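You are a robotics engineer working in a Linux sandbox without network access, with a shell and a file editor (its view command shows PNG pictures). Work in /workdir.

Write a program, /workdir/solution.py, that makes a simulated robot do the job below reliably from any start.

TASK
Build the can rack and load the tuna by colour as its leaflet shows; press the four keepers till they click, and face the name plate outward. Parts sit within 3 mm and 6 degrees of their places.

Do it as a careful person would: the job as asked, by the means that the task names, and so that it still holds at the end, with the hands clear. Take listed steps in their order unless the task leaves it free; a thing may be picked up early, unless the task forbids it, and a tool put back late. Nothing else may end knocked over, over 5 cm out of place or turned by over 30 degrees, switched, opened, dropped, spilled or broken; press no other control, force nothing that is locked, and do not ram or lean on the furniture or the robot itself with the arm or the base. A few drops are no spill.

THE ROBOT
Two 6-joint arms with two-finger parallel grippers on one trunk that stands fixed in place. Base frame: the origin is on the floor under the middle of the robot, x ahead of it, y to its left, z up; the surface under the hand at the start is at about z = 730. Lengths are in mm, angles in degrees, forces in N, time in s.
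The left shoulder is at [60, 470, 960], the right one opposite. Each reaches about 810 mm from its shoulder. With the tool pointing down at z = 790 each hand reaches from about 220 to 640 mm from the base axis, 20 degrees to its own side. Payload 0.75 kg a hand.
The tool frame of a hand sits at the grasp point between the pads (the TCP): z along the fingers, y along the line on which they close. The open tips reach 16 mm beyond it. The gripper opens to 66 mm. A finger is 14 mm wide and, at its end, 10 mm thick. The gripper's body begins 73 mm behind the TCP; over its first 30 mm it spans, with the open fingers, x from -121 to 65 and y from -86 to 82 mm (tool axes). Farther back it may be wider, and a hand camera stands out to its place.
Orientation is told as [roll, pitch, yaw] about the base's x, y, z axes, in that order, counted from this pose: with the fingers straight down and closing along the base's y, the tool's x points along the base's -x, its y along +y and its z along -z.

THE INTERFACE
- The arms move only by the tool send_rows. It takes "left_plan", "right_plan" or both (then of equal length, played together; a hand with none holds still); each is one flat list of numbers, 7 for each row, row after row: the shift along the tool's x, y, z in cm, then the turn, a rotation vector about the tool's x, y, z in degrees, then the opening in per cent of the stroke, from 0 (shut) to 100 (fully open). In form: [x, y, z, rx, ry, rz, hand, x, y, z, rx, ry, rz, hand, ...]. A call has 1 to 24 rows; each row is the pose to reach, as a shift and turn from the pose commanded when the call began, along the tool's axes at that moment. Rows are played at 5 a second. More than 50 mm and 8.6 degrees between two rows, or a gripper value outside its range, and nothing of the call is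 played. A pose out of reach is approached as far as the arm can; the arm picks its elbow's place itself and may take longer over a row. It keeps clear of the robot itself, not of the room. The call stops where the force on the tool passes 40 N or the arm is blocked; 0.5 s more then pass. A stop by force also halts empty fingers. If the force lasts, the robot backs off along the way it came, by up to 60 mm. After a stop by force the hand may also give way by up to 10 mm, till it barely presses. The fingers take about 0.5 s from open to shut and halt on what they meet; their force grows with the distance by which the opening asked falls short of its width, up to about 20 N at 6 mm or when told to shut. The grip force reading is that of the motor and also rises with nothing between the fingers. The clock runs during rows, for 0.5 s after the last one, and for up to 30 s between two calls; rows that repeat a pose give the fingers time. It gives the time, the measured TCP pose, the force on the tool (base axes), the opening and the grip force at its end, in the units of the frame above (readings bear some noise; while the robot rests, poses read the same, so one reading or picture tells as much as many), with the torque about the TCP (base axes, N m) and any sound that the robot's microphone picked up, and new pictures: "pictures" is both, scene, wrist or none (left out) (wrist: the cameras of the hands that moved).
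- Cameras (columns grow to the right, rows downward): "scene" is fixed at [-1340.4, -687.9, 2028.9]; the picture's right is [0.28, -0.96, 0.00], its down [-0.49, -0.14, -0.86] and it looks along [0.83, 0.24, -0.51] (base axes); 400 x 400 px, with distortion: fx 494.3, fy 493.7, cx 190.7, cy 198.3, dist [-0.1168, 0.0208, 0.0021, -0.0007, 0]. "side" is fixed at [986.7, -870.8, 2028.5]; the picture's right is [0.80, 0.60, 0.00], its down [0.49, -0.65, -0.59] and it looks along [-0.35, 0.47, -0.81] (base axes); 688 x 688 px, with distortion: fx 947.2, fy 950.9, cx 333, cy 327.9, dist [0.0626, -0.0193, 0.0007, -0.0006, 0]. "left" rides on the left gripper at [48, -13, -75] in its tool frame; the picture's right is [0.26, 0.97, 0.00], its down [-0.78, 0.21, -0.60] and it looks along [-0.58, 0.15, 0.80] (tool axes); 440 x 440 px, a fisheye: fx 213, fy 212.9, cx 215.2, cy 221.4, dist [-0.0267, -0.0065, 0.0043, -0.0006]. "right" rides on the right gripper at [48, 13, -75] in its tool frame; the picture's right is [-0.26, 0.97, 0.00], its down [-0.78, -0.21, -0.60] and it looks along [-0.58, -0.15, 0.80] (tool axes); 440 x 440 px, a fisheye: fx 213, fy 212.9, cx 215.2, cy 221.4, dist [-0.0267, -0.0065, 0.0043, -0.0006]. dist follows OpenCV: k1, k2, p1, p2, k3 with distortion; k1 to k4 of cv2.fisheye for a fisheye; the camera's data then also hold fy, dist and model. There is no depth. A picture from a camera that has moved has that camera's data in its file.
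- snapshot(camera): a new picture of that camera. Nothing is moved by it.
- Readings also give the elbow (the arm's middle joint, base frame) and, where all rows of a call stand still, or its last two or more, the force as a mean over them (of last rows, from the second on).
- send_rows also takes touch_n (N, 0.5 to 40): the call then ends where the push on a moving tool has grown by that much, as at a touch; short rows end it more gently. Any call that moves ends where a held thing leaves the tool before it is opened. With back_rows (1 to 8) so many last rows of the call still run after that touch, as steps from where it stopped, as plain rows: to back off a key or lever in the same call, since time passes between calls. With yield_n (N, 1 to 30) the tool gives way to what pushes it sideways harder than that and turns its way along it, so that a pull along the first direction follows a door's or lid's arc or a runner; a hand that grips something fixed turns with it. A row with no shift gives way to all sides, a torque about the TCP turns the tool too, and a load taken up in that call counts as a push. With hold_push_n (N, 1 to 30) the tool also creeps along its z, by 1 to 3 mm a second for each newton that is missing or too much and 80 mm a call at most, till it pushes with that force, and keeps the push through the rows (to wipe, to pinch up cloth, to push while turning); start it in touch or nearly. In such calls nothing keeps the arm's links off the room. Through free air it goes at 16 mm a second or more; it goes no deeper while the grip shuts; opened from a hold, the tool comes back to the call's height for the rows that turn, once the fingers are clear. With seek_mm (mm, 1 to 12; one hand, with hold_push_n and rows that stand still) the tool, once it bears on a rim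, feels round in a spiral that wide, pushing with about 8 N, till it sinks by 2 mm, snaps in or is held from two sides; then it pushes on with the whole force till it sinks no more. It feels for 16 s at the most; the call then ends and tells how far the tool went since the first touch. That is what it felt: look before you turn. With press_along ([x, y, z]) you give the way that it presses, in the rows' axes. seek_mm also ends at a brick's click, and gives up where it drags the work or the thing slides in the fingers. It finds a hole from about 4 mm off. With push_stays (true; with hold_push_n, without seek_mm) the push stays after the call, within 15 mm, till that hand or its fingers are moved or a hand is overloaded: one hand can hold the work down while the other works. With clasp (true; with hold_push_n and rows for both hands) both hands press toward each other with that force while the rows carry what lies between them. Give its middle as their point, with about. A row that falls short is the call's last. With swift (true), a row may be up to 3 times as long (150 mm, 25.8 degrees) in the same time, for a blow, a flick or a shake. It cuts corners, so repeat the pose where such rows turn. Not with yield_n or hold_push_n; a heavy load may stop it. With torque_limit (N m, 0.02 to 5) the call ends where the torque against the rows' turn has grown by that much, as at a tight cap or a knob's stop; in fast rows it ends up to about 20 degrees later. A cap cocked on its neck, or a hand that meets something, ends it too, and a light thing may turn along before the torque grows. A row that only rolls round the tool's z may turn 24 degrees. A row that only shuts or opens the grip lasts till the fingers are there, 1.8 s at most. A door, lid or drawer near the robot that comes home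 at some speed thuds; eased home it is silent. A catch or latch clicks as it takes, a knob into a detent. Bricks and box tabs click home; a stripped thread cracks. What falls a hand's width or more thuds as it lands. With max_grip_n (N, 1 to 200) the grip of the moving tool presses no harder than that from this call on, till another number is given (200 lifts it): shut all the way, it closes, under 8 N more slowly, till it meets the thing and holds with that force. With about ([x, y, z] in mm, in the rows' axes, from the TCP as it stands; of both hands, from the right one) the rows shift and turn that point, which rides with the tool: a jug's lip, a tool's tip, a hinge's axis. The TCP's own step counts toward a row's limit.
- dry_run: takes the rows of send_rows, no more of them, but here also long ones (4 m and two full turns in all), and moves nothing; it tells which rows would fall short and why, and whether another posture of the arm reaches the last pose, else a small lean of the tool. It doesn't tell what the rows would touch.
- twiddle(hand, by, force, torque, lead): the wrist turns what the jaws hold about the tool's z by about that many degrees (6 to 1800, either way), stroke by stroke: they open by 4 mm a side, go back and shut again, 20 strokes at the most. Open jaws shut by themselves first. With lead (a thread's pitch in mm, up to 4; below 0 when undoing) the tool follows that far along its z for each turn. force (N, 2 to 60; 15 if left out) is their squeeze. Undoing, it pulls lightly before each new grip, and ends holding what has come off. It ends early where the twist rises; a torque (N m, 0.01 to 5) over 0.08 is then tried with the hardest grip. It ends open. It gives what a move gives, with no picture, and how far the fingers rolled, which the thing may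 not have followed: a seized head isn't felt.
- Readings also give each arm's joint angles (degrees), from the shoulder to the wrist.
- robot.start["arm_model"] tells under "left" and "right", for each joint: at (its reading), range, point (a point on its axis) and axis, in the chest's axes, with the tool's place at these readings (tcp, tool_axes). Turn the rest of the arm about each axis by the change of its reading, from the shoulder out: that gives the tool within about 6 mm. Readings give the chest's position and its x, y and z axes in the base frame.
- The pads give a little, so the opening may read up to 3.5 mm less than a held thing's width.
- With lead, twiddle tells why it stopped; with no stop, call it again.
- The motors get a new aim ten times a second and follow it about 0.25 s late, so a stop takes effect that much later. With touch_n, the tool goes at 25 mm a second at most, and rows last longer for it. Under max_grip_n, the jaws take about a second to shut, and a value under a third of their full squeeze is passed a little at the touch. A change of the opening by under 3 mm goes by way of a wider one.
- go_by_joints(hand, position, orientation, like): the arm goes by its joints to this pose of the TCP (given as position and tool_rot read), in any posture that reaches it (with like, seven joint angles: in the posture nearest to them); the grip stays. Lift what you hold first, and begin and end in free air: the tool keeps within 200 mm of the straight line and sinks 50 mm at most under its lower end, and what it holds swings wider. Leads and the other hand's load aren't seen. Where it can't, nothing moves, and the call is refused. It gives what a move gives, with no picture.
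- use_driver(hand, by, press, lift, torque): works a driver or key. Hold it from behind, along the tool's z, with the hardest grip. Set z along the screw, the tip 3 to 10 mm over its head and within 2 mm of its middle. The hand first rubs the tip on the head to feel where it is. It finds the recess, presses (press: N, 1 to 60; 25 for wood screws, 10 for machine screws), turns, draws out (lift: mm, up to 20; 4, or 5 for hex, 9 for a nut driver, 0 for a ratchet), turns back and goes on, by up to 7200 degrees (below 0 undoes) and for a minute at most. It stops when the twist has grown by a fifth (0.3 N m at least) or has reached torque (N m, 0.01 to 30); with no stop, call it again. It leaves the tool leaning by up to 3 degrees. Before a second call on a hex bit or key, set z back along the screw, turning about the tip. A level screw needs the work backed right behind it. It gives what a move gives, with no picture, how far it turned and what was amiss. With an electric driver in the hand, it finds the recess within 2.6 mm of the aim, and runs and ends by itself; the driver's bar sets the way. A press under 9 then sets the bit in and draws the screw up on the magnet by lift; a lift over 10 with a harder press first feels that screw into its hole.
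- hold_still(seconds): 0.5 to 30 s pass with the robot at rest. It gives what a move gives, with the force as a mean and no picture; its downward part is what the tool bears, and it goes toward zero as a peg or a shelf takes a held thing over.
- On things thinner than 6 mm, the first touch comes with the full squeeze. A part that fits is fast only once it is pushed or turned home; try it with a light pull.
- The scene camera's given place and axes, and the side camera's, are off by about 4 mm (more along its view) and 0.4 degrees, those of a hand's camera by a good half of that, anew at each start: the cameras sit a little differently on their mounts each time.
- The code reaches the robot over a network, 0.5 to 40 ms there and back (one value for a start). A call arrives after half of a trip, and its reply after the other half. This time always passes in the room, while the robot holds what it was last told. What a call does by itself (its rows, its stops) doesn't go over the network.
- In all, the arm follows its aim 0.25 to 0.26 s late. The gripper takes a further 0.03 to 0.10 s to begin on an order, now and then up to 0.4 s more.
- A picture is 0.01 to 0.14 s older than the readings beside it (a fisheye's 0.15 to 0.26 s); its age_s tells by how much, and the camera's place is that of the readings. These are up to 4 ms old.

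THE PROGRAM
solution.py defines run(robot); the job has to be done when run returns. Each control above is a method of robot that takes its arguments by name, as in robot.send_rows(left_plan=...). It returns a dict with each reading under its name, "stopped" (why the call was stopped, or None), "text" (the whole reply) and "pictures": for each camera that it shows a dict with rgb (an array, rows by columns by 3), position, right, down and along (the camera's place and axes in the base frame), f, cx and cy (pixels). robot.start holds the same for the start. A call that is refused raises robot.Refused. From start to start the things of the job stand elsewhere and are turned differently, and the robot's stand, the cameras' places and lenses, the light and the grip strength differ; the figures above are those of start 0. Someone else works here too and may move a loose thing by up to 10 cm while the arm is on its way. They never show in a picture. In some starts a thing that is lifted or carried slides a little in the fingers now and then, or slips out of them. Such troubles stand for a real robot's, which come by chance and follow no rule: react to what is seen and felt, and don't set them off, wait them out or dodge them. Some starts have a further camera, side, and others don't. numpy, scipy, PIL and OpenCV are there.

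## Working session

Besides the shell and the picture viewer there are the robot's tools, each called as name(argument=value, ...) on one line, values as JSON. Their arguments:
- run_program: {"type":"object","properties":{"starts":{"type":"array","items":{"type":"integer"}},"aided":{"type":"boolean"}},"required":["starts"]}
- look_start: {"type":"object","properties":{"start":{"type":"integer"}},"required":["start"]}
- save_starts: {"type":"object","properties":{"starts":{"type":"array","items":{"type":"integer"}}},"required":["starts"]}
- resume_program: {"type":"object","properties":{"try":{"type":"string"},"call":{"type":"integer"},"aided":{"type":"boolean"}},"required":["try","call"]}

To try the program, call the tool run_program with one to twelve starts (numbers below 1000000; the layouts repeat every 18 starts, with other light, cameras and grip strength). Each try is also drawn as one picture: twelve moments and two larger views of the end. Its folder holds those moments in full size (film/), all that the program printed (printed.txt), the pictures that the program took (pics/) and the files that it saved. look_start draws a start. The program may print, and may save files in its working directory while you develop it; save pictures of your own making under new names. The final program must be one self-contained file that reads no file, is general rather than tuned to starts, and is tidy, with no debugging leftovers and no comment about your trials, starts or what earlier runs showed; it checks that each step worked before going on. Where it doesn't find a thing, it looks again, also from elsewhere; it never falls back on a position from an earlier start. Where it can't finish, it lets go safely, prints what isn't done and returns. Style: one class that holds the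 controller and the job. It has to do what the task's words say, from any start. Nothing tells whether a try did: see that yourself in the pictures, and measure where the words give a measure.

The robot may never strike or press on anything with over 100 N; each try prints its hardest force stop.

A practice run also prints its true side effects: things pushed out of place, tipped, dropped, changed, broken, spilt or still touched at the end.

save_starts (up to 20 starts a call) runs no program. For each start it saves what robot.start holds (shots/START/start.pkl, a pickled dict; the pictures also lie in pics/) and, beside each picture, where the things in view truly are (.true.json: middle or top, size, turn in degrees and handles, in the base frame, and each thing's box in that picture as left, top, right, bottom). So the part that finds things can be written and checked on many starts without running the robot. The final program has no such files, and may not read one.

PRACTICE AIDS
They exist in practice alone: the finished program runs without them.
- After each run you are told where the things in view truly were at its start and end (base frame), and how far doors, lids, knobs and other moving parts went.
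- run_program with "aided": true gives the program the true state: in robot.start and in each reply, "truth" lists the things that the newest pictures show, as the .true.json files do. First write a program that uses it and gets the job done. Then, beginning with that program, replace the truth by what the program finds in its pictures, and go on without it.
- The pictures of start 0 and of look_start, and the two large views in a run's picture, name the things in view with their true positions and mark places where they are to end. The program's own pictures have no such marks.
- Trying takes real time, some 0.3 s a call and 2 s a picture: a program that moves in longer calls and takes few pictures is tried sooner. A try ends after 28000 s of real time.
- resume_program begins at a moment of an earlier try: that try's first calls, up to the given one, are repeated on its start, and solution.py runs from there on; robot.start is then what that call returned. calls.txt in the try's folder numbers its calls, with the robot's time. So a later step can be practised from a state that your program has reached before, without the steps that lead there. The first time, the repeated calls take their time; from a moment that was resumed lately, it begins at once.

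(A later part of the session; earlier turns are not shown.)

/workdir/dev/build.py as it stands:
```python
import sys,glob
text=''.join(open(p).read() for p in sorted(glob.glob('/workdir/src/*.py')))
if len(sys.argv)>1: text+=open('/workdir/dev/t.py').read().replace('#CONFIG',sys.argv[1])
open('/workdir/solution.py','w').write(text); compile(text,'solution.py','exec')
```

```bash
cd /workdir && cat src/j5_skills.py
```

```text
    # ------------------------------------------------------------ handling the parts

    def goal(self, place):
        """Where a place is; one that rests on another goes with that one's part."""
        if place.base and place.base.part:
            return self.where(place.base.part) @ inv(place.base.local) @ place.local
        return self.where(self.plinth) @ place.local

    def grab(self, part, step):
        """Bring the hand to the part, correcting by sight, and shut it. Whether it holds the part."""
        arm, grasp, first, giver = step.arm, step.grasp, self.where(part), part.parent
        offered = giver in self.arms

        def tool(back):
            return unrolled(part.kind, self.where(part), first) @ step.tool @ pose(-back * Z)

        def sighted(needed):
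            seen = self.check(arm, part)
            return part.parent is giver and (offered or (seen if needed else seen is not False))

        near = next(back for back in range(4, 200, 4)
                    if room(moved(tool(back), hand_balls(0)[:66]), [(part.shape, first)]) > 5)
        arm.grip = min(grasp.width + step.play, OPEN)
        if self.travel(arm, tool(max(45, near + 10)), not offered):
            stages = [near] * (near < 32) + [0]
            if (all(sighted(True) and self.settle(arm, tool(back), step.play / 5) for back in stages)
                    and sighted(False) and self.settle(arm, tool(0), min(step.play / 4, 2.5), True)):
                if grasp.dip and not offered:
                    self.drive(arm, [self.joints(arm, tool(-grasp.dip))], [0 * Z])
                at = unrolled(part.kind, self.where(part), first) @ step.symmetry
                self.set_grip(arm, 0)
                if abs(arm.width + 0.7 - grasp.width) < min(3.5, 0.6 * grasp.width):
                    self.take_up(arm, part, grasp, at)
                    return True
                self.set_grip(arm, max(arm.width, grasp.width) + step.play)
            self.back_off(arm, 45)
        part.tried.append((arm.name, grasp.number))
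        return False

    def take_up(self, arm, part, grasp, at):
        """From now on the part, which was at `at` before the fingers shut, rides with this hand."""
        hand = self.where(arm)
        self.leave_stand(part)
        held = hand @ squared(inv(hand) @ at, grasp.tool)
        self.believe(part, arm, held, (1.5, 0.4, 1.5), (1, 2, 1), hand @ pose(PAD))
        arm.load, part.width, part.handled, part.lost, part.refused = part, grasp.width, True, False, 0

    def back_off(self, arm, distance):
        """Draw the hand back along its fingers, or as far as the arm allows."""
        return any(self.glide(arm, self.where(arm) @ pose(-share * distance * Z), 15) for share in (1, 0.7, 0.4))

    def holds(self, arm, *marks, onlooker=None):
        """Whether the hand still holds its part; a picture tells how, and so does one by an onlooking hand."""
        for eye in (arm, onlooker):
            if eye and arm.load:
                self.check(eye, arm.load, *marks)
        return arm.load is not None

    def look_on(self, arm, place):
        """A hand sees its plate only edge on. Bring the other one to see its face; that hand, or None."""
        other = self.other(arm)
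        view = self.look_at(apply(self.goal(place), 30 * Z), 220, 45, -20 * other.side, [other])
        if view:
            self.observe(view, self.plinth)
            self.observe(view, arm.load, SLACKS)
        return view and other

    def lose(self, arm):
        """The hand's part has slipped out; it is to be looked for below."""
        part, arm.load = arm.load, None
        below = pose((*apply(self.where(part), part.shape.middle)[:2], TABLE + MAT), yaw=yaw_of(self.where(part)))
        self.believe(part, None, below @ part.kind.rests[-1], 20, 20)
        part.lost, part.tried = True, []

    def pick(self, step):
        arm, part = step.arm, step.part
        if self.grab(part, step):
            part.home = inv(self.where(self.mat)) @ self.where(part)
            self.glide(arm, shifted(self.where(arm), part.kind.lift * Z), 8)
            self.holds(arm)
        else:
            part.lost, part.failures = True, part.failures + 1

    def hand_over(self, part, step):
        """Pass the part to the other hand in the air."""
        giver, taker, width = part.parent, step.arm, part.width
        offer = step.at @ inv(part.local)
        if apart(self.laden_balls(giver, self.joints(giver, offer)), self.laden_balls(taker, taker.q)) < 60:
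            self.park(taker)
        if self.travel(giver, offer, False) and self.holds(giver) and self.grab(part, step):
            giver.load = None
            self.set_grip(giver, width + 12)
            self.back_off(giver, 60)
            self.park(giver)
            self.holds(taker)
        elif giver.load:
            part.failures += 0.5
            self.park(taker)

    def put(self, part, place, step):
        """Carry the part over its place, line it up by sight and seat it. Whether it sits."""
        arm, kind, first, onlooker = part.parent, part.kind, part.local, None
        grip = apply(step.tool, PAD) @ unit(kind.ends)
        marks = [self.plinth] + [other.part for other in self.places if other.part and other.name in ('side', 'rod')]

        def tool(by):
            return self.goal(place) @ by @ step.tool @ first @ inv(unrolled(kind, part.local, first))

        def lined_up(by):
            for _ in range(3):
                if not (self.glide(arm, tool(by)) and self.holds(arm, *marks, onlooker=onlooker)):
                    return False
                if np.linalg.norm(apply(self.where(arm), PAD) - apply(tool(by), PAD)) < 2.5:
                    break
            return True

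        def hovering():
            hover = tool(pose(kind.lift * Z))
            if place.name == 'side':
                hover = self.peek(arm, place, hover)
            return self.travel(arm, hover) and self.holds(arm, *marks)

        if not hovering() or (self.plinth.misses and not (self.check_plinth(arm) and hovering())):
            return False
        ways, drift = [seating(kind, attempt, -1 if grip < -45 else 1, step.drop) for attempt in range(8)], 0.0
        ways = [way for way in ways if all(strain(self.joints(arm, tool(by)), 4.0) < np.inf for by in way)]
        for attempt, (*way, home) in enumerate(ways[:4]):
            if place.name == 'plate' and not onlooker and (attempt or part.refused or abs(grip) > 45):
                onlooker = self.look_on(arm, place)
            clicks = self.clicks
            if not lined_up(way[0]):
                break
            self.seat(arm, [tool(by) for by in (*way, shifted(home, -drift * Y))], kind.push)
            for push in (16, 28) if place.name == 'keeper' else ():
                if arm.load and self.clicks == clicks and self.height(part, place) < 7.5:
                    self.seat(arm, [tool(home)], push)
            if not self.holds(arm, *marks, onlooker=onlooker):
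                break
            aside = kind.rolls * footing(kind, inv(self.goal(place)) @ self.where(part))[1]
            drift += 0.6 * np.clip(aside, -3, 3)
            sunk = self.height(part, place) < min(3 + step.drop + 1.5 * attempt, 8)
            centred = abs(aside) < 1.1 + 0.25 * attempt
            if self.clicks > clicks or (sunk and centred and place.name != 'keeper'):
                place.unlatched = False
                self.let_go(arm, step.play, 5.0 * (place.name == 'keeper'))
                return True
        if arm.load:
            self.glide(arm, shifted(self.where(arm), (kind.entry + 10) * Z), 8)
        return False

    def peek(self, arm, place, hover):
        """Straight over its groove a side hides the plinth's edge. A tool pose nearby that leaves it in view."""
        outward = np.sign(place.local[1, 3]) * self.where(self.plinth)[:3, 1]
        eye = (apply(hover, arm.mount[:3, 3]) - self.goal(place)[:3, 3]) @ outward
        peeks = (shifted(hover, by * outward) for by in (np.clip(12 - eye, 0, 30), -45))
        return next((tool for tool in peeks if self.roomy(arm, tool)), hover)

    def check_plinth(self, arm):
        """Clear the view and see whether the plinth is where it was; if not, look for it."""
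        self.park(arm)
        middle = self.where(self.plinth)[:3, 3]
        view = self.look_at(middle, 280, 10)
        there = view and self.observe(view, self.plinth) and self.plinth.share > 0.55
        return there or self.find_plinth(middle) is not None

    def seat(self, arm, tools, push):
        """Go slowly through the tool poses and end by pushing down with this force."""
        stops = [stop for a, b in zip([self.where(arm), *tools], tools) for stop in between(a, b, 1.5, 1.0)]
        ramp = np.linspace(0, 1, int(push / 3) + 3)[1:]
        pushes = np.outer(np.r_[np.zeros(len(stops)), ramp], -push * Z)
        return self.drive(arm, [self.joints(arm, stop) for stop in stops + stops[-1:] * len(ramp)], pushes)

    def offset(self, part, place):
        return misfit(part.kind, inv(self.goal(place)) @ self.where(part))

    def height(self, part, place):
        """How far the part's highest end stands above where it belongs."""
        return apply(inv(self.goal(place)) @ self.where(part), np.outer((1, -1), part.kind.ends))[:, 2].max()

    def let_go(self, arm, play, push=0.0):
        """Ease the hand's push to this force, open it and draw it back."""
        part, arm.load = arm.load, None
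        self.drive(arm, [arm.q], [-push * Z])
        self.believe(part, self.plinth, self.where(part), 1.5, 1.5)
        self.set_grip(arm, part.width + min(play, 12))
        self.back_off(arm, 55)

    def set_down(self, part):
        """Put a held part back where it was, or else on a free spot of the mat."""
        arm, kind, things, mat = part.parent, part.kind, self.things(), self.where(self.mat)
        rests = [*kind.rests[::-1], pose(axes=self.where(part)[:3, :3])]
        rests = [shifted(rest, -apply(rest, kind.shape.corners)[:, 2].min() * Z) for rest in rests]
        here = self.where(part)[:3, 3]
        spots = sorted(self.mat.kind.spots[::3], key=lambda spot: np.linalg.norm(apply(mat, spot) - here))
        ats = (mat @ pose(spot, yaw=yaw) @ rest for spot in spots for yaw in range(0, 360, 45) for rest in rests)
        clear = (at for at in ats if room(moved(shifted(at, 20 * Z), kind.balls), things) > 19)
        for at in itertools.islice(itertools.chain([mat @ part.home], clear), 400):
            for step in self.stations(arm, part, at, [self.as_held(part)], kind.taking, 3.0):
                way = [at @ by for by in seating(kind, 0)] if at[2, 2] > 0.99 else [at]
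                if (self.travel(arm, shifted(at, (kind.lift + 5) * Z) @ step.tool)
                        and self.seat(arm, [stop @ step.tool for stop in way], 1.0)):
                    self.let_go(arm, step.play)
                    self.believe(part, None, self.where(part), 3, 3)
                if not arm.load:
                    return

    def sits(self, part, place, leeway=0.0):
        shift, angle = self.offset(part, place)
        along = 1.9 + leeway if place.name == 'can' else 2.8
        return (np.abs(shift) < (3.5, along, 3.5)).all() and np.linalg.norm(angle) < 5

    def judge(self, arm, part, place):
        """Count the place as filled if the part is seen to sit in it, or was heard to latch."""
        latched = place.name == 'keeper'
        seen = self.check(arm, part, self.plinth)
        for tilt, heading in ((25, 0), (25, 45), (25, -45)):
            if latched or (seen and self.sits(part, place)):
                break
            view = self.look_at(self.goal(place)[:3, 3], 230, tilt, heading)
            if view:
                self.observe(view, self.plinth)
                seen = self.observe(view, part, SLACKS)
        if latched:
            self.believe(part, self.plinth, self.goal(place), 0.7, 1.0)
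        if latched or (seen and self.sits(part, place)):
            part.place, place.part = place, part
        else:
            part.place, place.part, part.lost, part.failures = None, None, not seen, part.failures + 1

    def press(self, place):
        """Push a keeper home with the shut fingertips; one that is home already stays silent."""
        part = place.part
        steps = [step for arm in self.arms
                 for step in self.stations(arm, part, self.goal(place), part.kind.presses, skews(), 3.0)]
        for step in sorted(steps, key=lambda step: step.cost)[:3]:
            arm, clicks = step.arm, self.clicks
            arm.grip = 0

            def tool(height):
                return self.goal(place) @ pose(height * Z) @ step.tool

            if self.travel(arm, tool(40)):
                self.check(arm, place.base.part, self.plinth, part)
                pressed = self.settle(arm, tool(7), 1.5) and self.seat(arm, [tool(0)], 18)
                borne = np.linalg.norm(self.where(arm)[:3, 3] - tool(0)[:3, 3]) < 9
                self.back_off(arm, 45)
                if self.clicks > clicks or (pressed and borne):
                    place.unlatched = False
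                    return
```

```bash
cd /workdir && cp -r src old/src023 && python dev/build.py "CAP=750"
```

```text
(no output)
```

run_program(starts=[1800,1801,1802,1805,1806,1807], aided=true)

```text
start 1800: the program ran to its end; ended at 1370 s after 584 calls; force stops 0; side effects: none; picture: runs/023_start1800/film.png
truly, at the start (base frame, mm): bamboo plinth middle [586.0, -105.0, 752.0], turned -90.0 degrees; stepped side middle [614.0, 177.0, 789.0], turned 180.0 degrees; stepped side middle [666.0, 177.0, 789.0], turned 180.0 degrees; collared rod middle [408.0, 177.0, 759.0], turned -90.0 degrees; collared rod middle [448.0, 177.0, 759.0], turned -90.0 degrees; collared rod middle [488.0, 177.0, 759.0], turned -90.0 degrees; collared rod middle [528.0, 177.0, 759.0], turned -90.0 degrees; small tuna can middle [424.0, -418.0, 778.0], turned 180.0 degrees; small tuna can middle [534.0, -356.0, 778.0], turned 180.0 degrees; small tuna can middle [424.0, -294.0, 778.0], turned 180.0 degrees; small tuna can middle [424.0, -480.0, 778.0], turned 180.0 degrees; small tuna can middle [534.0, -418.0, 778.0], turned 180.0 degrees; small tuna can middle [424.0, -356.0, 778.0], turned 180.0 degrees; small tuna can middle [534.0, -294.0, 778.0], turned 180.0 degrees; small tuna can middle [534.0, -480.0, 778.0], turned 180.0 degrees; name plate middle [425.0, -105.0, 764.0], turned -90.0 degrees
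truly, at the end (base frame, mm): bamboo plinth middle [586.0, -105.0, 752.0], turned -90.0 degrees; stepped side middle [591.0, -217.0, 793.0], turned -90.0 degrees; stepped side middle [590.0, 7.0, 793.0], turned -90.0 degrees; collared rod middle [654.0, -105.0, 830.0], turned 90.0 degrees; collared rod middle [605.0, -105.0, 830.0], turned 90.0 degrees; collared rod middle [576.0, -106.0, 785.0], turned -90.0 degrees; collared rod middle [527.0, -106.0, 785.0], turned -90.0 degrees; small tuna can middle [551.0, -30.0, 813.0], turned 0.0 degrees; small tuna can middle [551.0, -79.0, 813.0], turned 0.0 degrees; small tuna can middle [551.0, -128.0, 813.0], turned 0.0 degrees; small tuna can middle [551.0, -180.0, 813.0], turned -180.0 degrees; small tuna can middle [629.0, -80.0, 858.0], turned 0.0 degrees; small tuna can middle [629.0, -31.0, 858.0], turned 0.0 degrees; small tuna can middle [630.0, -179.0, 858.0], turned 0.0 degrees; small tuna can middle [630.0, -130.0, 858.0], turned 0.0 degrees; name plate middle [502.0, -106.0, 768.0], turned -90.0 degrees
The rack is built and loaded.
done 19 584 cpu 573 wall 2306

start 1801: the program ran to its end; ended at 1305 s after 486 calls; force stops 0; side effects: none; picture: runs/023_start1801/film.png
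truly, at the start (base frame, mm): bamboo plinth middle [486.0, -5.0, 752.0], turned -90.0 degrees; stepped side middle [514.0, 277.0, 789.0], turned 180.0 degrees; stepped side middle [566.0, 277.0, 789.0], turned 180.0 degrees; collared rod middle [308.0, 277.0, 759.0], turned -90.0 degrees; collared rod middle [348.0, 277.0, 759.0], turned -90.0 degrees; collared rod middle [388.0, 277.0, 759.0], turned -90.0 degrees; collared rod middle [428.0, 277.0, 759.0], turned -90.0 degrees; small tuna can middle [324.0, -318.0, 778.0], turned 180.0 degrees; small tuna can middle [434.0, -256.0, 778.0], turned 180.0 degrees; small tuna can middle [324.0, -194.0, 778.0], turned 180.0 degrees; small tuna can middle [324.0, -380.0, 778.0], turned 180.0 degrees; small tuna can middle [434.0, -318.0, 778.0], turned 180.0 degrees; small tuna can middle [324.0, -256.0, 778.0], turned 180.0 degrees; small tuna can middle [434.0, -194.0, 778.0], turned 180.0 degrees; small tuna can middle [434.0, -380.0, 778.0], turned 180.0 degrees; name plate middle [325.0, -5.0, 764.0], turned -90.0 degrees
truly, at the end (base frame, mm): bamboo plinth middle [486.0, -5.0, 752.0], turned -90.0 degrees; stepped side middle [490.0, -117.0, 793.0], turned -90.0 degrees; stepped side middle [490.0, 107.0, 793.0], turned -90.0 degrees; collared rod middle [505.0, -5.0, 830.0], turned -90.0 degrees; collared rod middle [554.0, -4.0, 830.0], turned 90.0 degrees; collared rod middle [476.0, -5.0, 785.0], turned -90.0 degrees; collared rod middle [427.0, -4.0, 785.0], turned -90.0 degrees; small tuna can middle [451.0, 70.0, 813.0], turned 0.0 degrees; small tuna can middle [451.0, 20.0, 813.0], turned 0.0 degrees; small tuna can middle [451.0, -29.0, 813.0], turned 0.0 degrees; small tuna can middle [451.0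, -79.0, 813.0], turned 180.0 degrees; small tuna can middle [529.0, 19.0, 858.0], turned 0.0 degrees; small tuna can middle [529.0, 69.0, 858.0], turned 0.0 degrees; small tuna can middle [529.0, -80.0, 858.0], turned 0.0 degrees; small tuna can middle [529.0, -31.0, 858.0], turned 0.0 degrees; name plate middle [402.0, -4.0, 768.0], turned -90.0 degrees
The rack is built and loaded.
done 19 486 cpu 649 wall 2266

start 1802: the program ran to its end; ended at 1144 s after 459 calls; force stops 0; side effects: none; picture: runs/023_start1802/film.png
truly, at the start (base frame, mm): bamboo plinth middle [536.0, -105.0, 752.0], turned -90.0 degrees; stepped side middle [564.0, 177.0, 789.0], turned 180.0 degrees; stepped side middle [616.0, 177.0, 789.0], turned 180.0 degrees; collared rod middle [358.0, 177.0, 759.0], turned -90.0 degrees; collared rod middle [398.0, 177.0, 759.0], turned -90.0 degrees; collared rod middle [438.0, 177.0, 759.0], turned -90.0 degrees; collared rod middle [478.0, 177.0, 759.0], turned -90.0 degrees; small tuna can middle [374.0, -418.0, 778.0], turned 180.0 degrees; small tuna can middle [484.0, -356.0, 778.0], turned 180.0 degrees; small tuna can middle [374.0, -294.0, 778.0], turned 180.0 degrees; small tuna can middle [374.0, -480.0, 778.0], turned 180.0 degrees; small tuna can middle [484.0, -418.0, 778.0], turned 180.0 degrees; small tuna can middle [374.0, -356.0, 778.0], turned 180.0 degrees; small tuna can middle [484.0, -294.0, 778.0], turned 180.0 degrees; small tuna can middle [484.0, -480.0, 778.0], turned 180.0 degrees; name plate middle [375.0, -105.0, 764.0], turned -90.0 degrees
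truly, at the end (base frame, mm): bamboo plinth middle [536.0, -105.0, 752.0], turned -90.0 degrees; stepped side middle [541.0, -217.0, 793.0], turned -90.0 degrees; stepped side middle [541.0, 7.0, 793.0], turned -90.0 degrees; collared rod middle [604.0, -105.0, 830.0], turned -90.0 degrees; collared rod middle [526.0, -104.0, 785.0], turned -90.0 degrees; collared rod middle [555.0, -105.0, 830.0], turned -90.0 degrees; collared rod middle [477.0, -105.0, 785.0], turned -90.0 degrees; small tuna can middle [502.0, -29.0, 813.0], turned 0.0 degrees; small tuna can middle [502.0, -80.0, 813.0], turned 0.0 degrees; small tuna can middle [501.0, -131.0, 813.0], turned -180.0 degrees; small tuna can middle [501.0, -180.0, 813.0], turned 180.0 degrees; small tuna can middle [579.0, -30.0, 858.0], turned 0.0 degrees; small tuna can middle [580.0, -80.0, 858.0], turned 0.0 degrees; small tuna can middle [580.0, -180.0, 858.0], turned 0.0 degrees; small tuna can middle [580.0, -130.0, 858.0], turned 0.0 degrees; name plate middle [452.0, -105.0, 768.0], turned -90.0 degrees
The rack is built and loaded.
done 19 459 cpu 493 wall 1980

start 1805: the program ran to its end; ended at 1415 s after 565 calls; force stops 0; side effects: none; picture: runs/023_start1805/film.png
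truly, at the start (base frame, mm): bamboo plinth middle [536.0, -55.0, 752.0], turned -90.0 degrees; stepped side middle [564.0, 227.0, 789.0], turned 180.0 degrees; stepped side middle [616.0, 227.0, 789.0], turned 180.0 degrees; collared rod middle [358.0, 227.0, 759.0], turned -90.0 degrees; collared rod middle [398.0, 227.0, 759.0], turned -90.0 degrees; collared rod middle [438.0, 227.0, 759.0], turned -90.0 degrees; collared rod middle [478.0, 227.0, 759.0], turned -90.0 degrees; small tuna can middle [374.0, -368.0, 778.0], turned 180.0 degrees; small tuna can middle [484.0, -306.0, 778.0], turned 180.0 degrees; small tuna can middle [374.0, -244.0, 778.0], turned 180.0 degrees; small tuna can middle [374.0, -430.0, 778.0], turned 180.0 degrees; small tuna can middle [484.0, -368.0, 778.0], turned 180.0 degrees; small tuna can middle [374.0, -306.0, 778.0], turned 180.0 degrees; small tuna can middle [484.0, -244.0, 778.0], turned 180.0 degrees; small tuna can middle [484.0, -430.0, 778.0], turned 180.0 degrees; name plate middle [375.0, -55.0, 764.0], turned -90.0 degrees
truly, at the end (base frame, mm): bamboo plinth middle [536.0, -55.0, 752.0], turned -90.0 degrees; stepped side middle [540.0, -168.0, 793.0], turned -90.0 degrees; stepped side middle [540.0, 57.0, 793.0], turned -90.0 degrees; collared rod middle [526.0, -55.0, 785.0], turned -90.0 degrees; collared rod middle [477.0, -55.0, 785.0], turned -90.0 degrees; collared rod middle [604.0, -55.0, 830.0], turned 90.0 degrees; collared rod middle [555.0, -55.0, 830.0], turned -90.0 degrees; small tuna can middle [501.0, 21.0, 813.0], turned 0.0 degrees; small tuna can middle [501.0, -30.0, 813.0], turned 0.0 degrees; small tuna can middle [501.0, -131.0, 813.0], turned 180.0 degrees; small tuna can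 middle [501.0, -81.0, 813.0], turned 0.0 degrees; small tuna can middle [579.0, 19.0, 858.0], turned 0.0 degrees; small tuna can middle [579.0, -30.0, 858.0], turned 0.0 degrees; small tuna can middle [579.0, -131.0, 858.0], turned 0.0 degrees; small tuna can middle [579.0, -80.0, 858.0], turned 0.0 degrees; name plate middle [452.0, -55.0, 768.0], turned -90.0 degrees
The rack is built and loaded.
done 19 565 cpu 661 wall 2404

start 1806: the program ran to its end; ended at 1256 s after 549 calls; force stops 0; side effects: none; picture: runs/023_start1806/film.png
truly, at the start (base frame, mm): bamboo plinth middle [526.0, -2.0, 752.0], turned -91.0 degrees; stepped side middle [559.0, 279.0, 789.0], turned 179.0 degrees; stepped side middle [611.0, 278.0, 789.0], turned 179.0 degrees; collared rod middle [353.0, 283.0, 759.0], turned -91.0 degrees; collared rod middle [393.0, 282.0, 759.0], turned -91.0 degrees; collared rod middle [433.0, 281.0, 759.0], turned -91.0 degrees; collared rod middle [473.0, 281.0, 759.0], turned -91.0 degrees; small tuna can middle [358.0, -313.0, 778.0], turned 179.0 degrees; small tuna can middle [469.0, -252.0, 778.0], turned 179.0 degrees; small tuna can middle [360.0, -189.0, 778.0], turned 179.0 degrees; small tuna can middle [357.0, -375.0, 778.0], turned 179.0 degrees; small tuna can middle [468.0, -314.0, 778.0], turned 179.0 degrees; small tuna can middle [359.0, -251.0, 778.0], turned 179.0 degrees; small tuna can middle [470.0, -190.0, 778.0], turned 179.0 degrees; small tuna can middle [467.0, -376.0, 778.0], turned 179.0 degrees; name plate middle [365.0, 0.0, 764.0], turned -91.0 degrees
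truly, at the end (base frame, mm): bamboo plinth middle [526.0, -2.0, 752.0], turned -91.0 degrees; stepped side middle [528.0, -115.0, 793.0], turned -91.0 degrees; stepped side middle [532.0, 110.0, 793.0], turned -91.0 degrees; collared rod middle [544.0, -3.0, 830.0], turned 89.0 degrees; collared rod middle [593.0, -5.0, 830.0], turned 89.0 degrees; collared rod middle [466.0, -1.0, 785.0], turned 89.0 degrees; collared rod middle [515.0, -2.0, 785.0], turned -91.0 degrees; small tuna can middle [492.0, 71.0, 813.0], turned -1.0 degrees; small tuna can middle [491.0, 22.0, 813.0], turned -1.0 degrees; small tuna can middle [490.0, -26.0, 813.0], turned -1.0 degrees; small tuna can middle [489.0, -77.0, 813.0], turned -1.0 degrees; small tuna can middle [570.0, 72.0, 858.0], turned 179.0 degrees; small tuna can middle [569.0, 21.0, 858.0], turned -1.0 degrees; small tuna can middle [567.0, -79.0, 858.0], turned -1.0 degrees; small tuna can middle [568.0, -29.0, 858.0], turned -1.0 degrees; name plate middle [442.0, -1.0, 768.0], turned -91.0 degrees
The rack is built and loaded.
done 19 549 cpu 478 wall 2100

start 1807: the program ran to its end; ended at 1307 s after 500 calls; force stops 0; side effects: none; picture: runs/023_start1807/film.png
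truly, at the start (base frame, mm): bamboo plinth middle [536.0, -55.0, 752.0], turned -90.0 degrees; stepped side middle [564.0, 227.0, 789.0], turned 180.0 degrees; stepped side middle [616.0, 227.0, 789.0], turned 180.0 degrees; collared rod middle [358.0, 227.0, 759.0], turned -90.0 degrees; collared rod middle [398.0, 227.0, 759.0], turned -90.0 degrees; collared rod middle [438.0, 227.0, 759.0], turned -90.0 degrees; collared rod middle [478.0, 227.0, 759.0], turned -90.0 degrees; small tuna can middle [374.0, -368.0, 778.0], turned 180.0 degrees; small tuna can middle [484.0, -306.0, 778.0], turned 180.0 degrees; small tuna can middle [374.0, -244.0, 778.0], turned 180.0 degrees; small tuna can middle [374.0, -430.0, 778.0], turned 180.0 degrees; small tuna can middle [484.0, -368.0, 778.0], turned 180.0 degrees; small tuna can middle [374.0, -306.0, 778.0], turned 180.0 degrees; small tuna can middle [484.0, -244.0, 778.0], turned 180.0 degrees; small tuna can middle [484.0, -430.0, 778.0], turned 180.0 degrees; name plate middle [375.0, -55.0, 764.0], turned -90.0 degrees
truly, at the end (base frame, mm): bamboo plinth middle [536.0, -55.0, 752.0], turned -90.0 degrees; stepped side middle [540.0, -167.0, 793.0], turned -90.0 degrees; stepped side middle [541.0, 57.0, 793.0], turned -90.0 degrees; collared rod middle [477.0, -55.0, 785.0], turned -90.0 degrees; collared rod middle [604.0, -56.0, 830.0], turned 90.0 degrees; collared rod middle [555.0, -56.0, 830.0], turned -90.0 degrees; collared rod middle [526.0, -55.0, 785.0], turned -90.0 degrees; small tuna can middle [501.0, 19.0, 813.0], turned 0.0 degrees; small tuna can middle [502.0, -30.0, 813.0], turned 0.0 degrees; small tuna can middle [501.0, -130.0, 813.0], turned 180.0 degrees; small tuna can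 middle [501.0, -81.0, 813.0], turned 0.0 degrees; small tuna can middle [579.0, -30.0, 858.0], turned 0.0 degrees; small tuna can middle [580.0, 20.0, 858.0], turned 0.0 degrees; small tuna can middle [579.0, -129.0, 858.0], turned 0.0 degrees; small tuna can middle [579.0, -80.0, 858.0], turned 0.0 degrees; name plate middle [452.0, -55.0, 768.0], turned -90.0 degrees
The rack is built and loaded.
done 19 500 cpu 673 wall 2319
```

```bash
cd /workdir && for d in runs/023_*; do cp -r $d/pics $d/p; echo == $d; grep -c snap $d/log.txt; grep -E "!!|REJECT|lose|set_down|NOT IN|MISS|press|Traceback" $d/log.txt | grep -v "heard: snap" | cut -c1-170 | head -14; done
```

```text
== runs/023_start1800
5
185 p66   500s   check R rod19 -> True share 0.74 held (0.0 0.3 -0.7 -0.4 -0.0 0.2) vs place (0.1 -0.2 0.6)(0.2 -0.0 0.1) errP (0.1 -0.1 0.6) tilt 155 MISSrod23
203 p73   534s   check L rod20 -> True share 0.83 held (-0.1 0.8 -0.5 0.3 0.0 -0.0) vs place (-0.5 -1.2 2.8)(-0.6 -0.0 -0.2) errP (-0.5 0.7 0.8) tilt 26 MISSrod23 MISSrod
207 p75   540s   check L rod20 -> True share 0.82 held (-0.1 0.8 -0.5 0.3 0.0 -0.0) vs place (0.5 -0.8 1.9)(-0.2 -0.0 -0.1) errP (-0.5 1.1 0.9) tilt 26 MISSrod23 MISSrod2
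247 p90   736s   check L keeper27 -> True share 0.86 held (0.1 -0.0 0.3 0.1 0.4 -0.7) vs place (0.7 -0.9 30.8)(-0.1 -0.2 -0.3) MISSrod23
253 p93   745s   check L keeper27 -> True share 0.82 held (0.2 0.0 0.5 0.0 0.3 -0.8) vs place (-1.3 1.6 18.3)(-0.1 -0.3 0.2) MISSside22 MISSrod23 MISSrod24
255 p94   747s   check L keeper27 -> True share 0.84 held (0.2 0.0 0.5 0.0 0.3 -0.7) vs place (-1.1 1.6 13.8)(0.2 -0.0 0.1) MISSside22 MISSrod23 MISSrod24
257 p95   749s   check L keeper27 -> True share 0.84 held (0.2 0.0 0.5 -0.0 0.3 -0.7) vs place (-0.5 -0.8 14.9)(-0.0 -0.1 -0.1) MISSside22 MISSrod23
261 p97   756s   check L keeper27 -> True share 0.83 held (0.2 0.0 0.5 -0.1 0.3 -0.7) vs place (-1.5 0.4 20.0)(-0.4 -0.2 0.1) MISSrod23 MISSrod24
263 p98   758s   check L keeper27 -> True share 0.84 held (0.2 0.1 0.4 -0.1 0.3 -0.7) vs place (0.3 1.3 16.2)(0.0 -0.1 0.1) MISSrod23 MISSrod24
265 p99   763s   check L keeper27 -> None share 0.84 held (0.2 0.1 0.4 -0.1 0.3 -0.7) vs place (1.5 -1.5 1.6)(-0.5 -0.8 -0.1) MISSrod24
267 p99   766s   !! send_rows None ['heard: pop']
269 p100  768s  press #6keeper
289 p107  834s   check R keeper28 -> True share 0.77 held (1.1 -0.0 0.3 -0.8 -1.5 -0.0) vs place (-1.1 -1.6 29.4)(-0.1 -0.1 0.3) MISSrod23
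520 p204 1249s   check R can12 -> True share 0.99 held (0.2 0.1 -0.2 -0.5 -0.2 -0.4) vs place (0.4 0.6 -0.0)(0.1 0.0 0.0) errP (0.3 0.6 0.7) tilt 90 MISSside22
== runs/023_start1801
4
433 p171 1186s   check R can8 -> True share 0.99 held (-0.0 0.1 -0.4 0.0 -0.0 -0.3) vs place (-0.0 0.1 -0.6)(-0.1 -0.0 0.1) errP (-0.8 -0.2 0.2) tilt 90 MISSside21
== runs/023_start1802
4
204 p78   606s   check L keeper27 -> True share 0.71 held (0.3 -0.2 -0.2 0.2 -0.3 0.2) vs place (0.7 0.2 16.4)(0.0 -0.3 0.1) MISSrod23 MISSrod22
225 p86   678s   check R keeper28 -> True share 0.91 held (0.1 0.2 0.2 0.1 0.1 0.3) vs place (-2.2 -0.2 32.6)(-0.4 -0.1 -0.1) MISSside21
227 p87   680s   check R keeper28 -> True share 0.90 held (0.1 0.2 0.3 -0.0 0.1 0.3) vs place (-0.4 1.6 17.5)(0.1 -0.1 0.1) MISSside21
229 p88   685s   check R keeper28 -> True share 0.85 held (0.2 0.2 0.3 0.0 0.3 0.2) vs place (3.2 2.0 10.7)(0.5 -1.3 -0.2) MISSside21
231 p89   687s   check R keeper28 -> True share 0.86 held (0.2 0.2 0.3 0.0 0.3 0.2) vs place (-0.1 0.4 15.8)(-0.0 0.2 0.0) MISSside21
233 p90   692s   check R keeper28 -> True share 0.88 held (0.2 0.2 0.4 0.0 0.5 0.2) vs place (0.1 -0.1 0.2)(0.2 -0.2 -0.2) MISSside21 MISSrod22
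404 p159 1038s   check R can8 -> True share 1.00 held (-0.1 0.1 -0.2 -0.1 0.1 -0.2) vs place (1.5 -0.6 44.7)(0.0 -0.0 0.1) errP (2.7 0.2 -0.7) tilt 90 MISSrod24 MISSrod19
406 p160 1040s   check R can8 -> True share 1.00 held (-0.2 0.1 -0.3 -0.1 0.2 -0.3) vs place (1.6 0.4 27.0)(0.3 -0.0 -0.0) errP (3.8 1.2 -0.4) tilt 90 MISSside20 MISSrod2
408 p161 1046s   check R can8 -> True share 1.00 held (-0.3 0.1 -0.4 -0.1 0.2 -0.3) vs place (2.7 0.7 0.9)(0.1 -0.0 0.1) errP (4.9 0.3 -0.5) tilt 90 MISSside20 MISSrod24 
== runs/023_start1805
4
108 p39   352s   !! send_rows stopped in row 11 (left hand): the held thing left the tool; the commanded pose is now the measured one []
108 p39   352s   lose L -> None 
193 p73   538s   check L rod23 -> True share 0.71 held (0.1 0.0 0.9 -1.2 0.1 0.5) vs place (-0.4 -2.1 1.6)(-0.4 -0.0 -0.3) errP (-0.4 1.2 0.6) tilt 40 MISSrod19
260 p96   779s   check R keeper30 -> True share 0.79 held (1.0 -0.0 -0.6 -0.1 0.5 0.4) vs place (0.7 0.2 32.8)(-0.0 0.9 0.3) MISSrod19
262 p97   781s   check R keeper30 -> True share 0.69 held (1.0 -0.0 -0.6 0.0 0.5 0.4) vs place (0.6 0.1 17.0)(0.4 0.3 0.3) MISSrod19
264 p98   786s   check R keeper30 -> True share 0.80 held (1.0 -0.0 -0.7 -0.0 1.1 0.5) vs place (0.6 -0.3 -0.6)(-0.1 0.5 -0.1) MISSrod19
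509 p195 1306s   check R can9 -> True share 1.00 held (0.5 0.0 -0.3 -0.3 -0.4 0.0) vs place (1.2 1.6 0.9)(0.3 -0.0 0.5) errP (2.0 1.3 0.7) tilt 90 MISSside21
513 p197 1315s   check R can9 -> True share 1.00 held (0.5 0.0 -0.3 -0.3 -0.4 -0.0) vs place (-0.4 0.6 0.7)(-0.0 0.0 0.5) errP (1.3 1.4 0.5) tilt 90 MISSside21
== runs/023_start1806
4
144 p55   377s   check L rod23 -> True share 0.72 held (0.9 -1.5 -3.9 10.1 0.7 1.3) vs place (-3.5 -1.3 3.2)(-2.0 -0.0 -2.6) errP (-3.6 1.2 3.2) tilt 38 MISSrod24
150 p57   391s   check L rod23 -> True share 0.72 held (0.9 -1.4 -3.7 10.2 1.6 1.1) vs place (1.1 0.1 19.2)(0.1 0.0 0.1) errP (-2.9 -0.5 3.2) tilt 73 MISSside21
158 p61   405s   check L rod23 -> True share 0.71 held (0.1 -2.7 -1.5 16.7 -1.7 1.3) vs place (-0.5 0.1 2.4)(0.5 0.0 1.8) errP (-0.5 -0.5 1.4) tilt 69 MISSrod24
365 p143  877s  judge R can9 -> None REJECTED
535 p212 1224s   check R can11 -> True share 0.96 held (0.2 0.2 0.7 1.1 0.6 0.2) vs place (-0.7 -1.4 1.5)(-0.1 -0.0 -0.1) errP (2.1 0.8 -0.6) tilt 91 MISSrod20
539 p214 1233s   check R can11 -> True share 0.95 held (0.1 0.2 0.8 1.2 0.8 0.2) vs place (1.3 -0.2 0.0)(0.1 -0.0 -0.4) errP (2.1 0.9 -1.1) tilt 91 MISSrod20
== runs/023_start1807
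4
212 p84   597s   !! send_rows None ['left hand out of reach, approached as far as the arm can: row 4 (row 4: the arm would meet the other arm; short by 5.0 mm and 0.0 deg
233 p91   637s   check L keeper27 -> None share 0.76 held (-1.0 -0.2 0.6 0.0 -0.5 -0.7) vs place (1.1 -1.8 2.8)(-0.3 -0.6 0.0) MISSside21
295 p114  863s   check L keeper29 -> True share 0.79 held (-0.8 -0.0 0.8 -1.5 3.0 1.9) vs place (0.7 -1.3 1.5)(-2.0 2.1 -2.8) MISSside21 MISSrod23 MISSrod19 MISSrod22
```

View /workdir/runs/023_start1806/film.png

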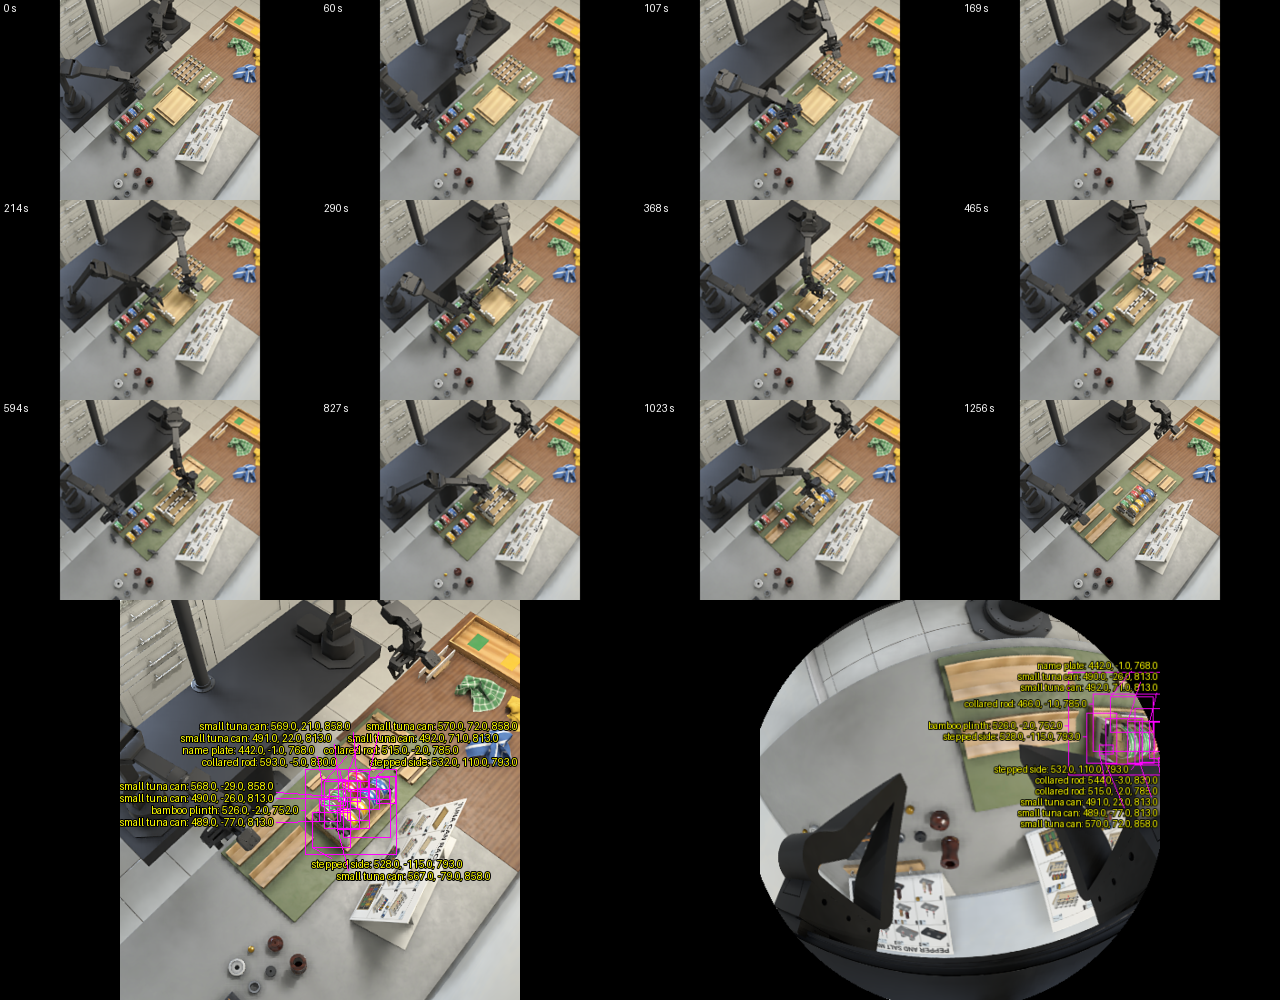

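```bash
cd /workdir; ls runs/023_start1800/ runs/023_start1800/film | head -40; ls runs/023_start1800/p | head -20
```

```text
runs/023_start1800/:
calls.txt
end.pkl
film
film.png
log.txt
obs.pkl
p
pics
printed.txt
rec.pkl
solution.py
state00.pkl
state01.pkl
state02.pkl
state03.pkl
state04.pkl
state05.pkl
state06.pkl
state07.pkl
state08.pkl
state09.pkl
state10.pkl
state11.pkl
state12.pkl
state13.pkl
state14.pkl
state15.pkl
state16.pkl
state17.pkl
state18.pkl

runs/023_start1800/film:
00_0s.png
01_48s.png
02_128s.png
03_172s.png
04_218s.png
05_323s.png
06_408s.png
000_left.json
000_left.png
000_right.json
000_right.png
000_scene.json
000_scene.png
000_side.json
000_side.png
007_right.json
007_right.png
010_right.json
010_right.png
013_right.json
013_right.png
016_right.json
016_right.png
019_right.json
019_right.png
022_right.json
022_right.png
```

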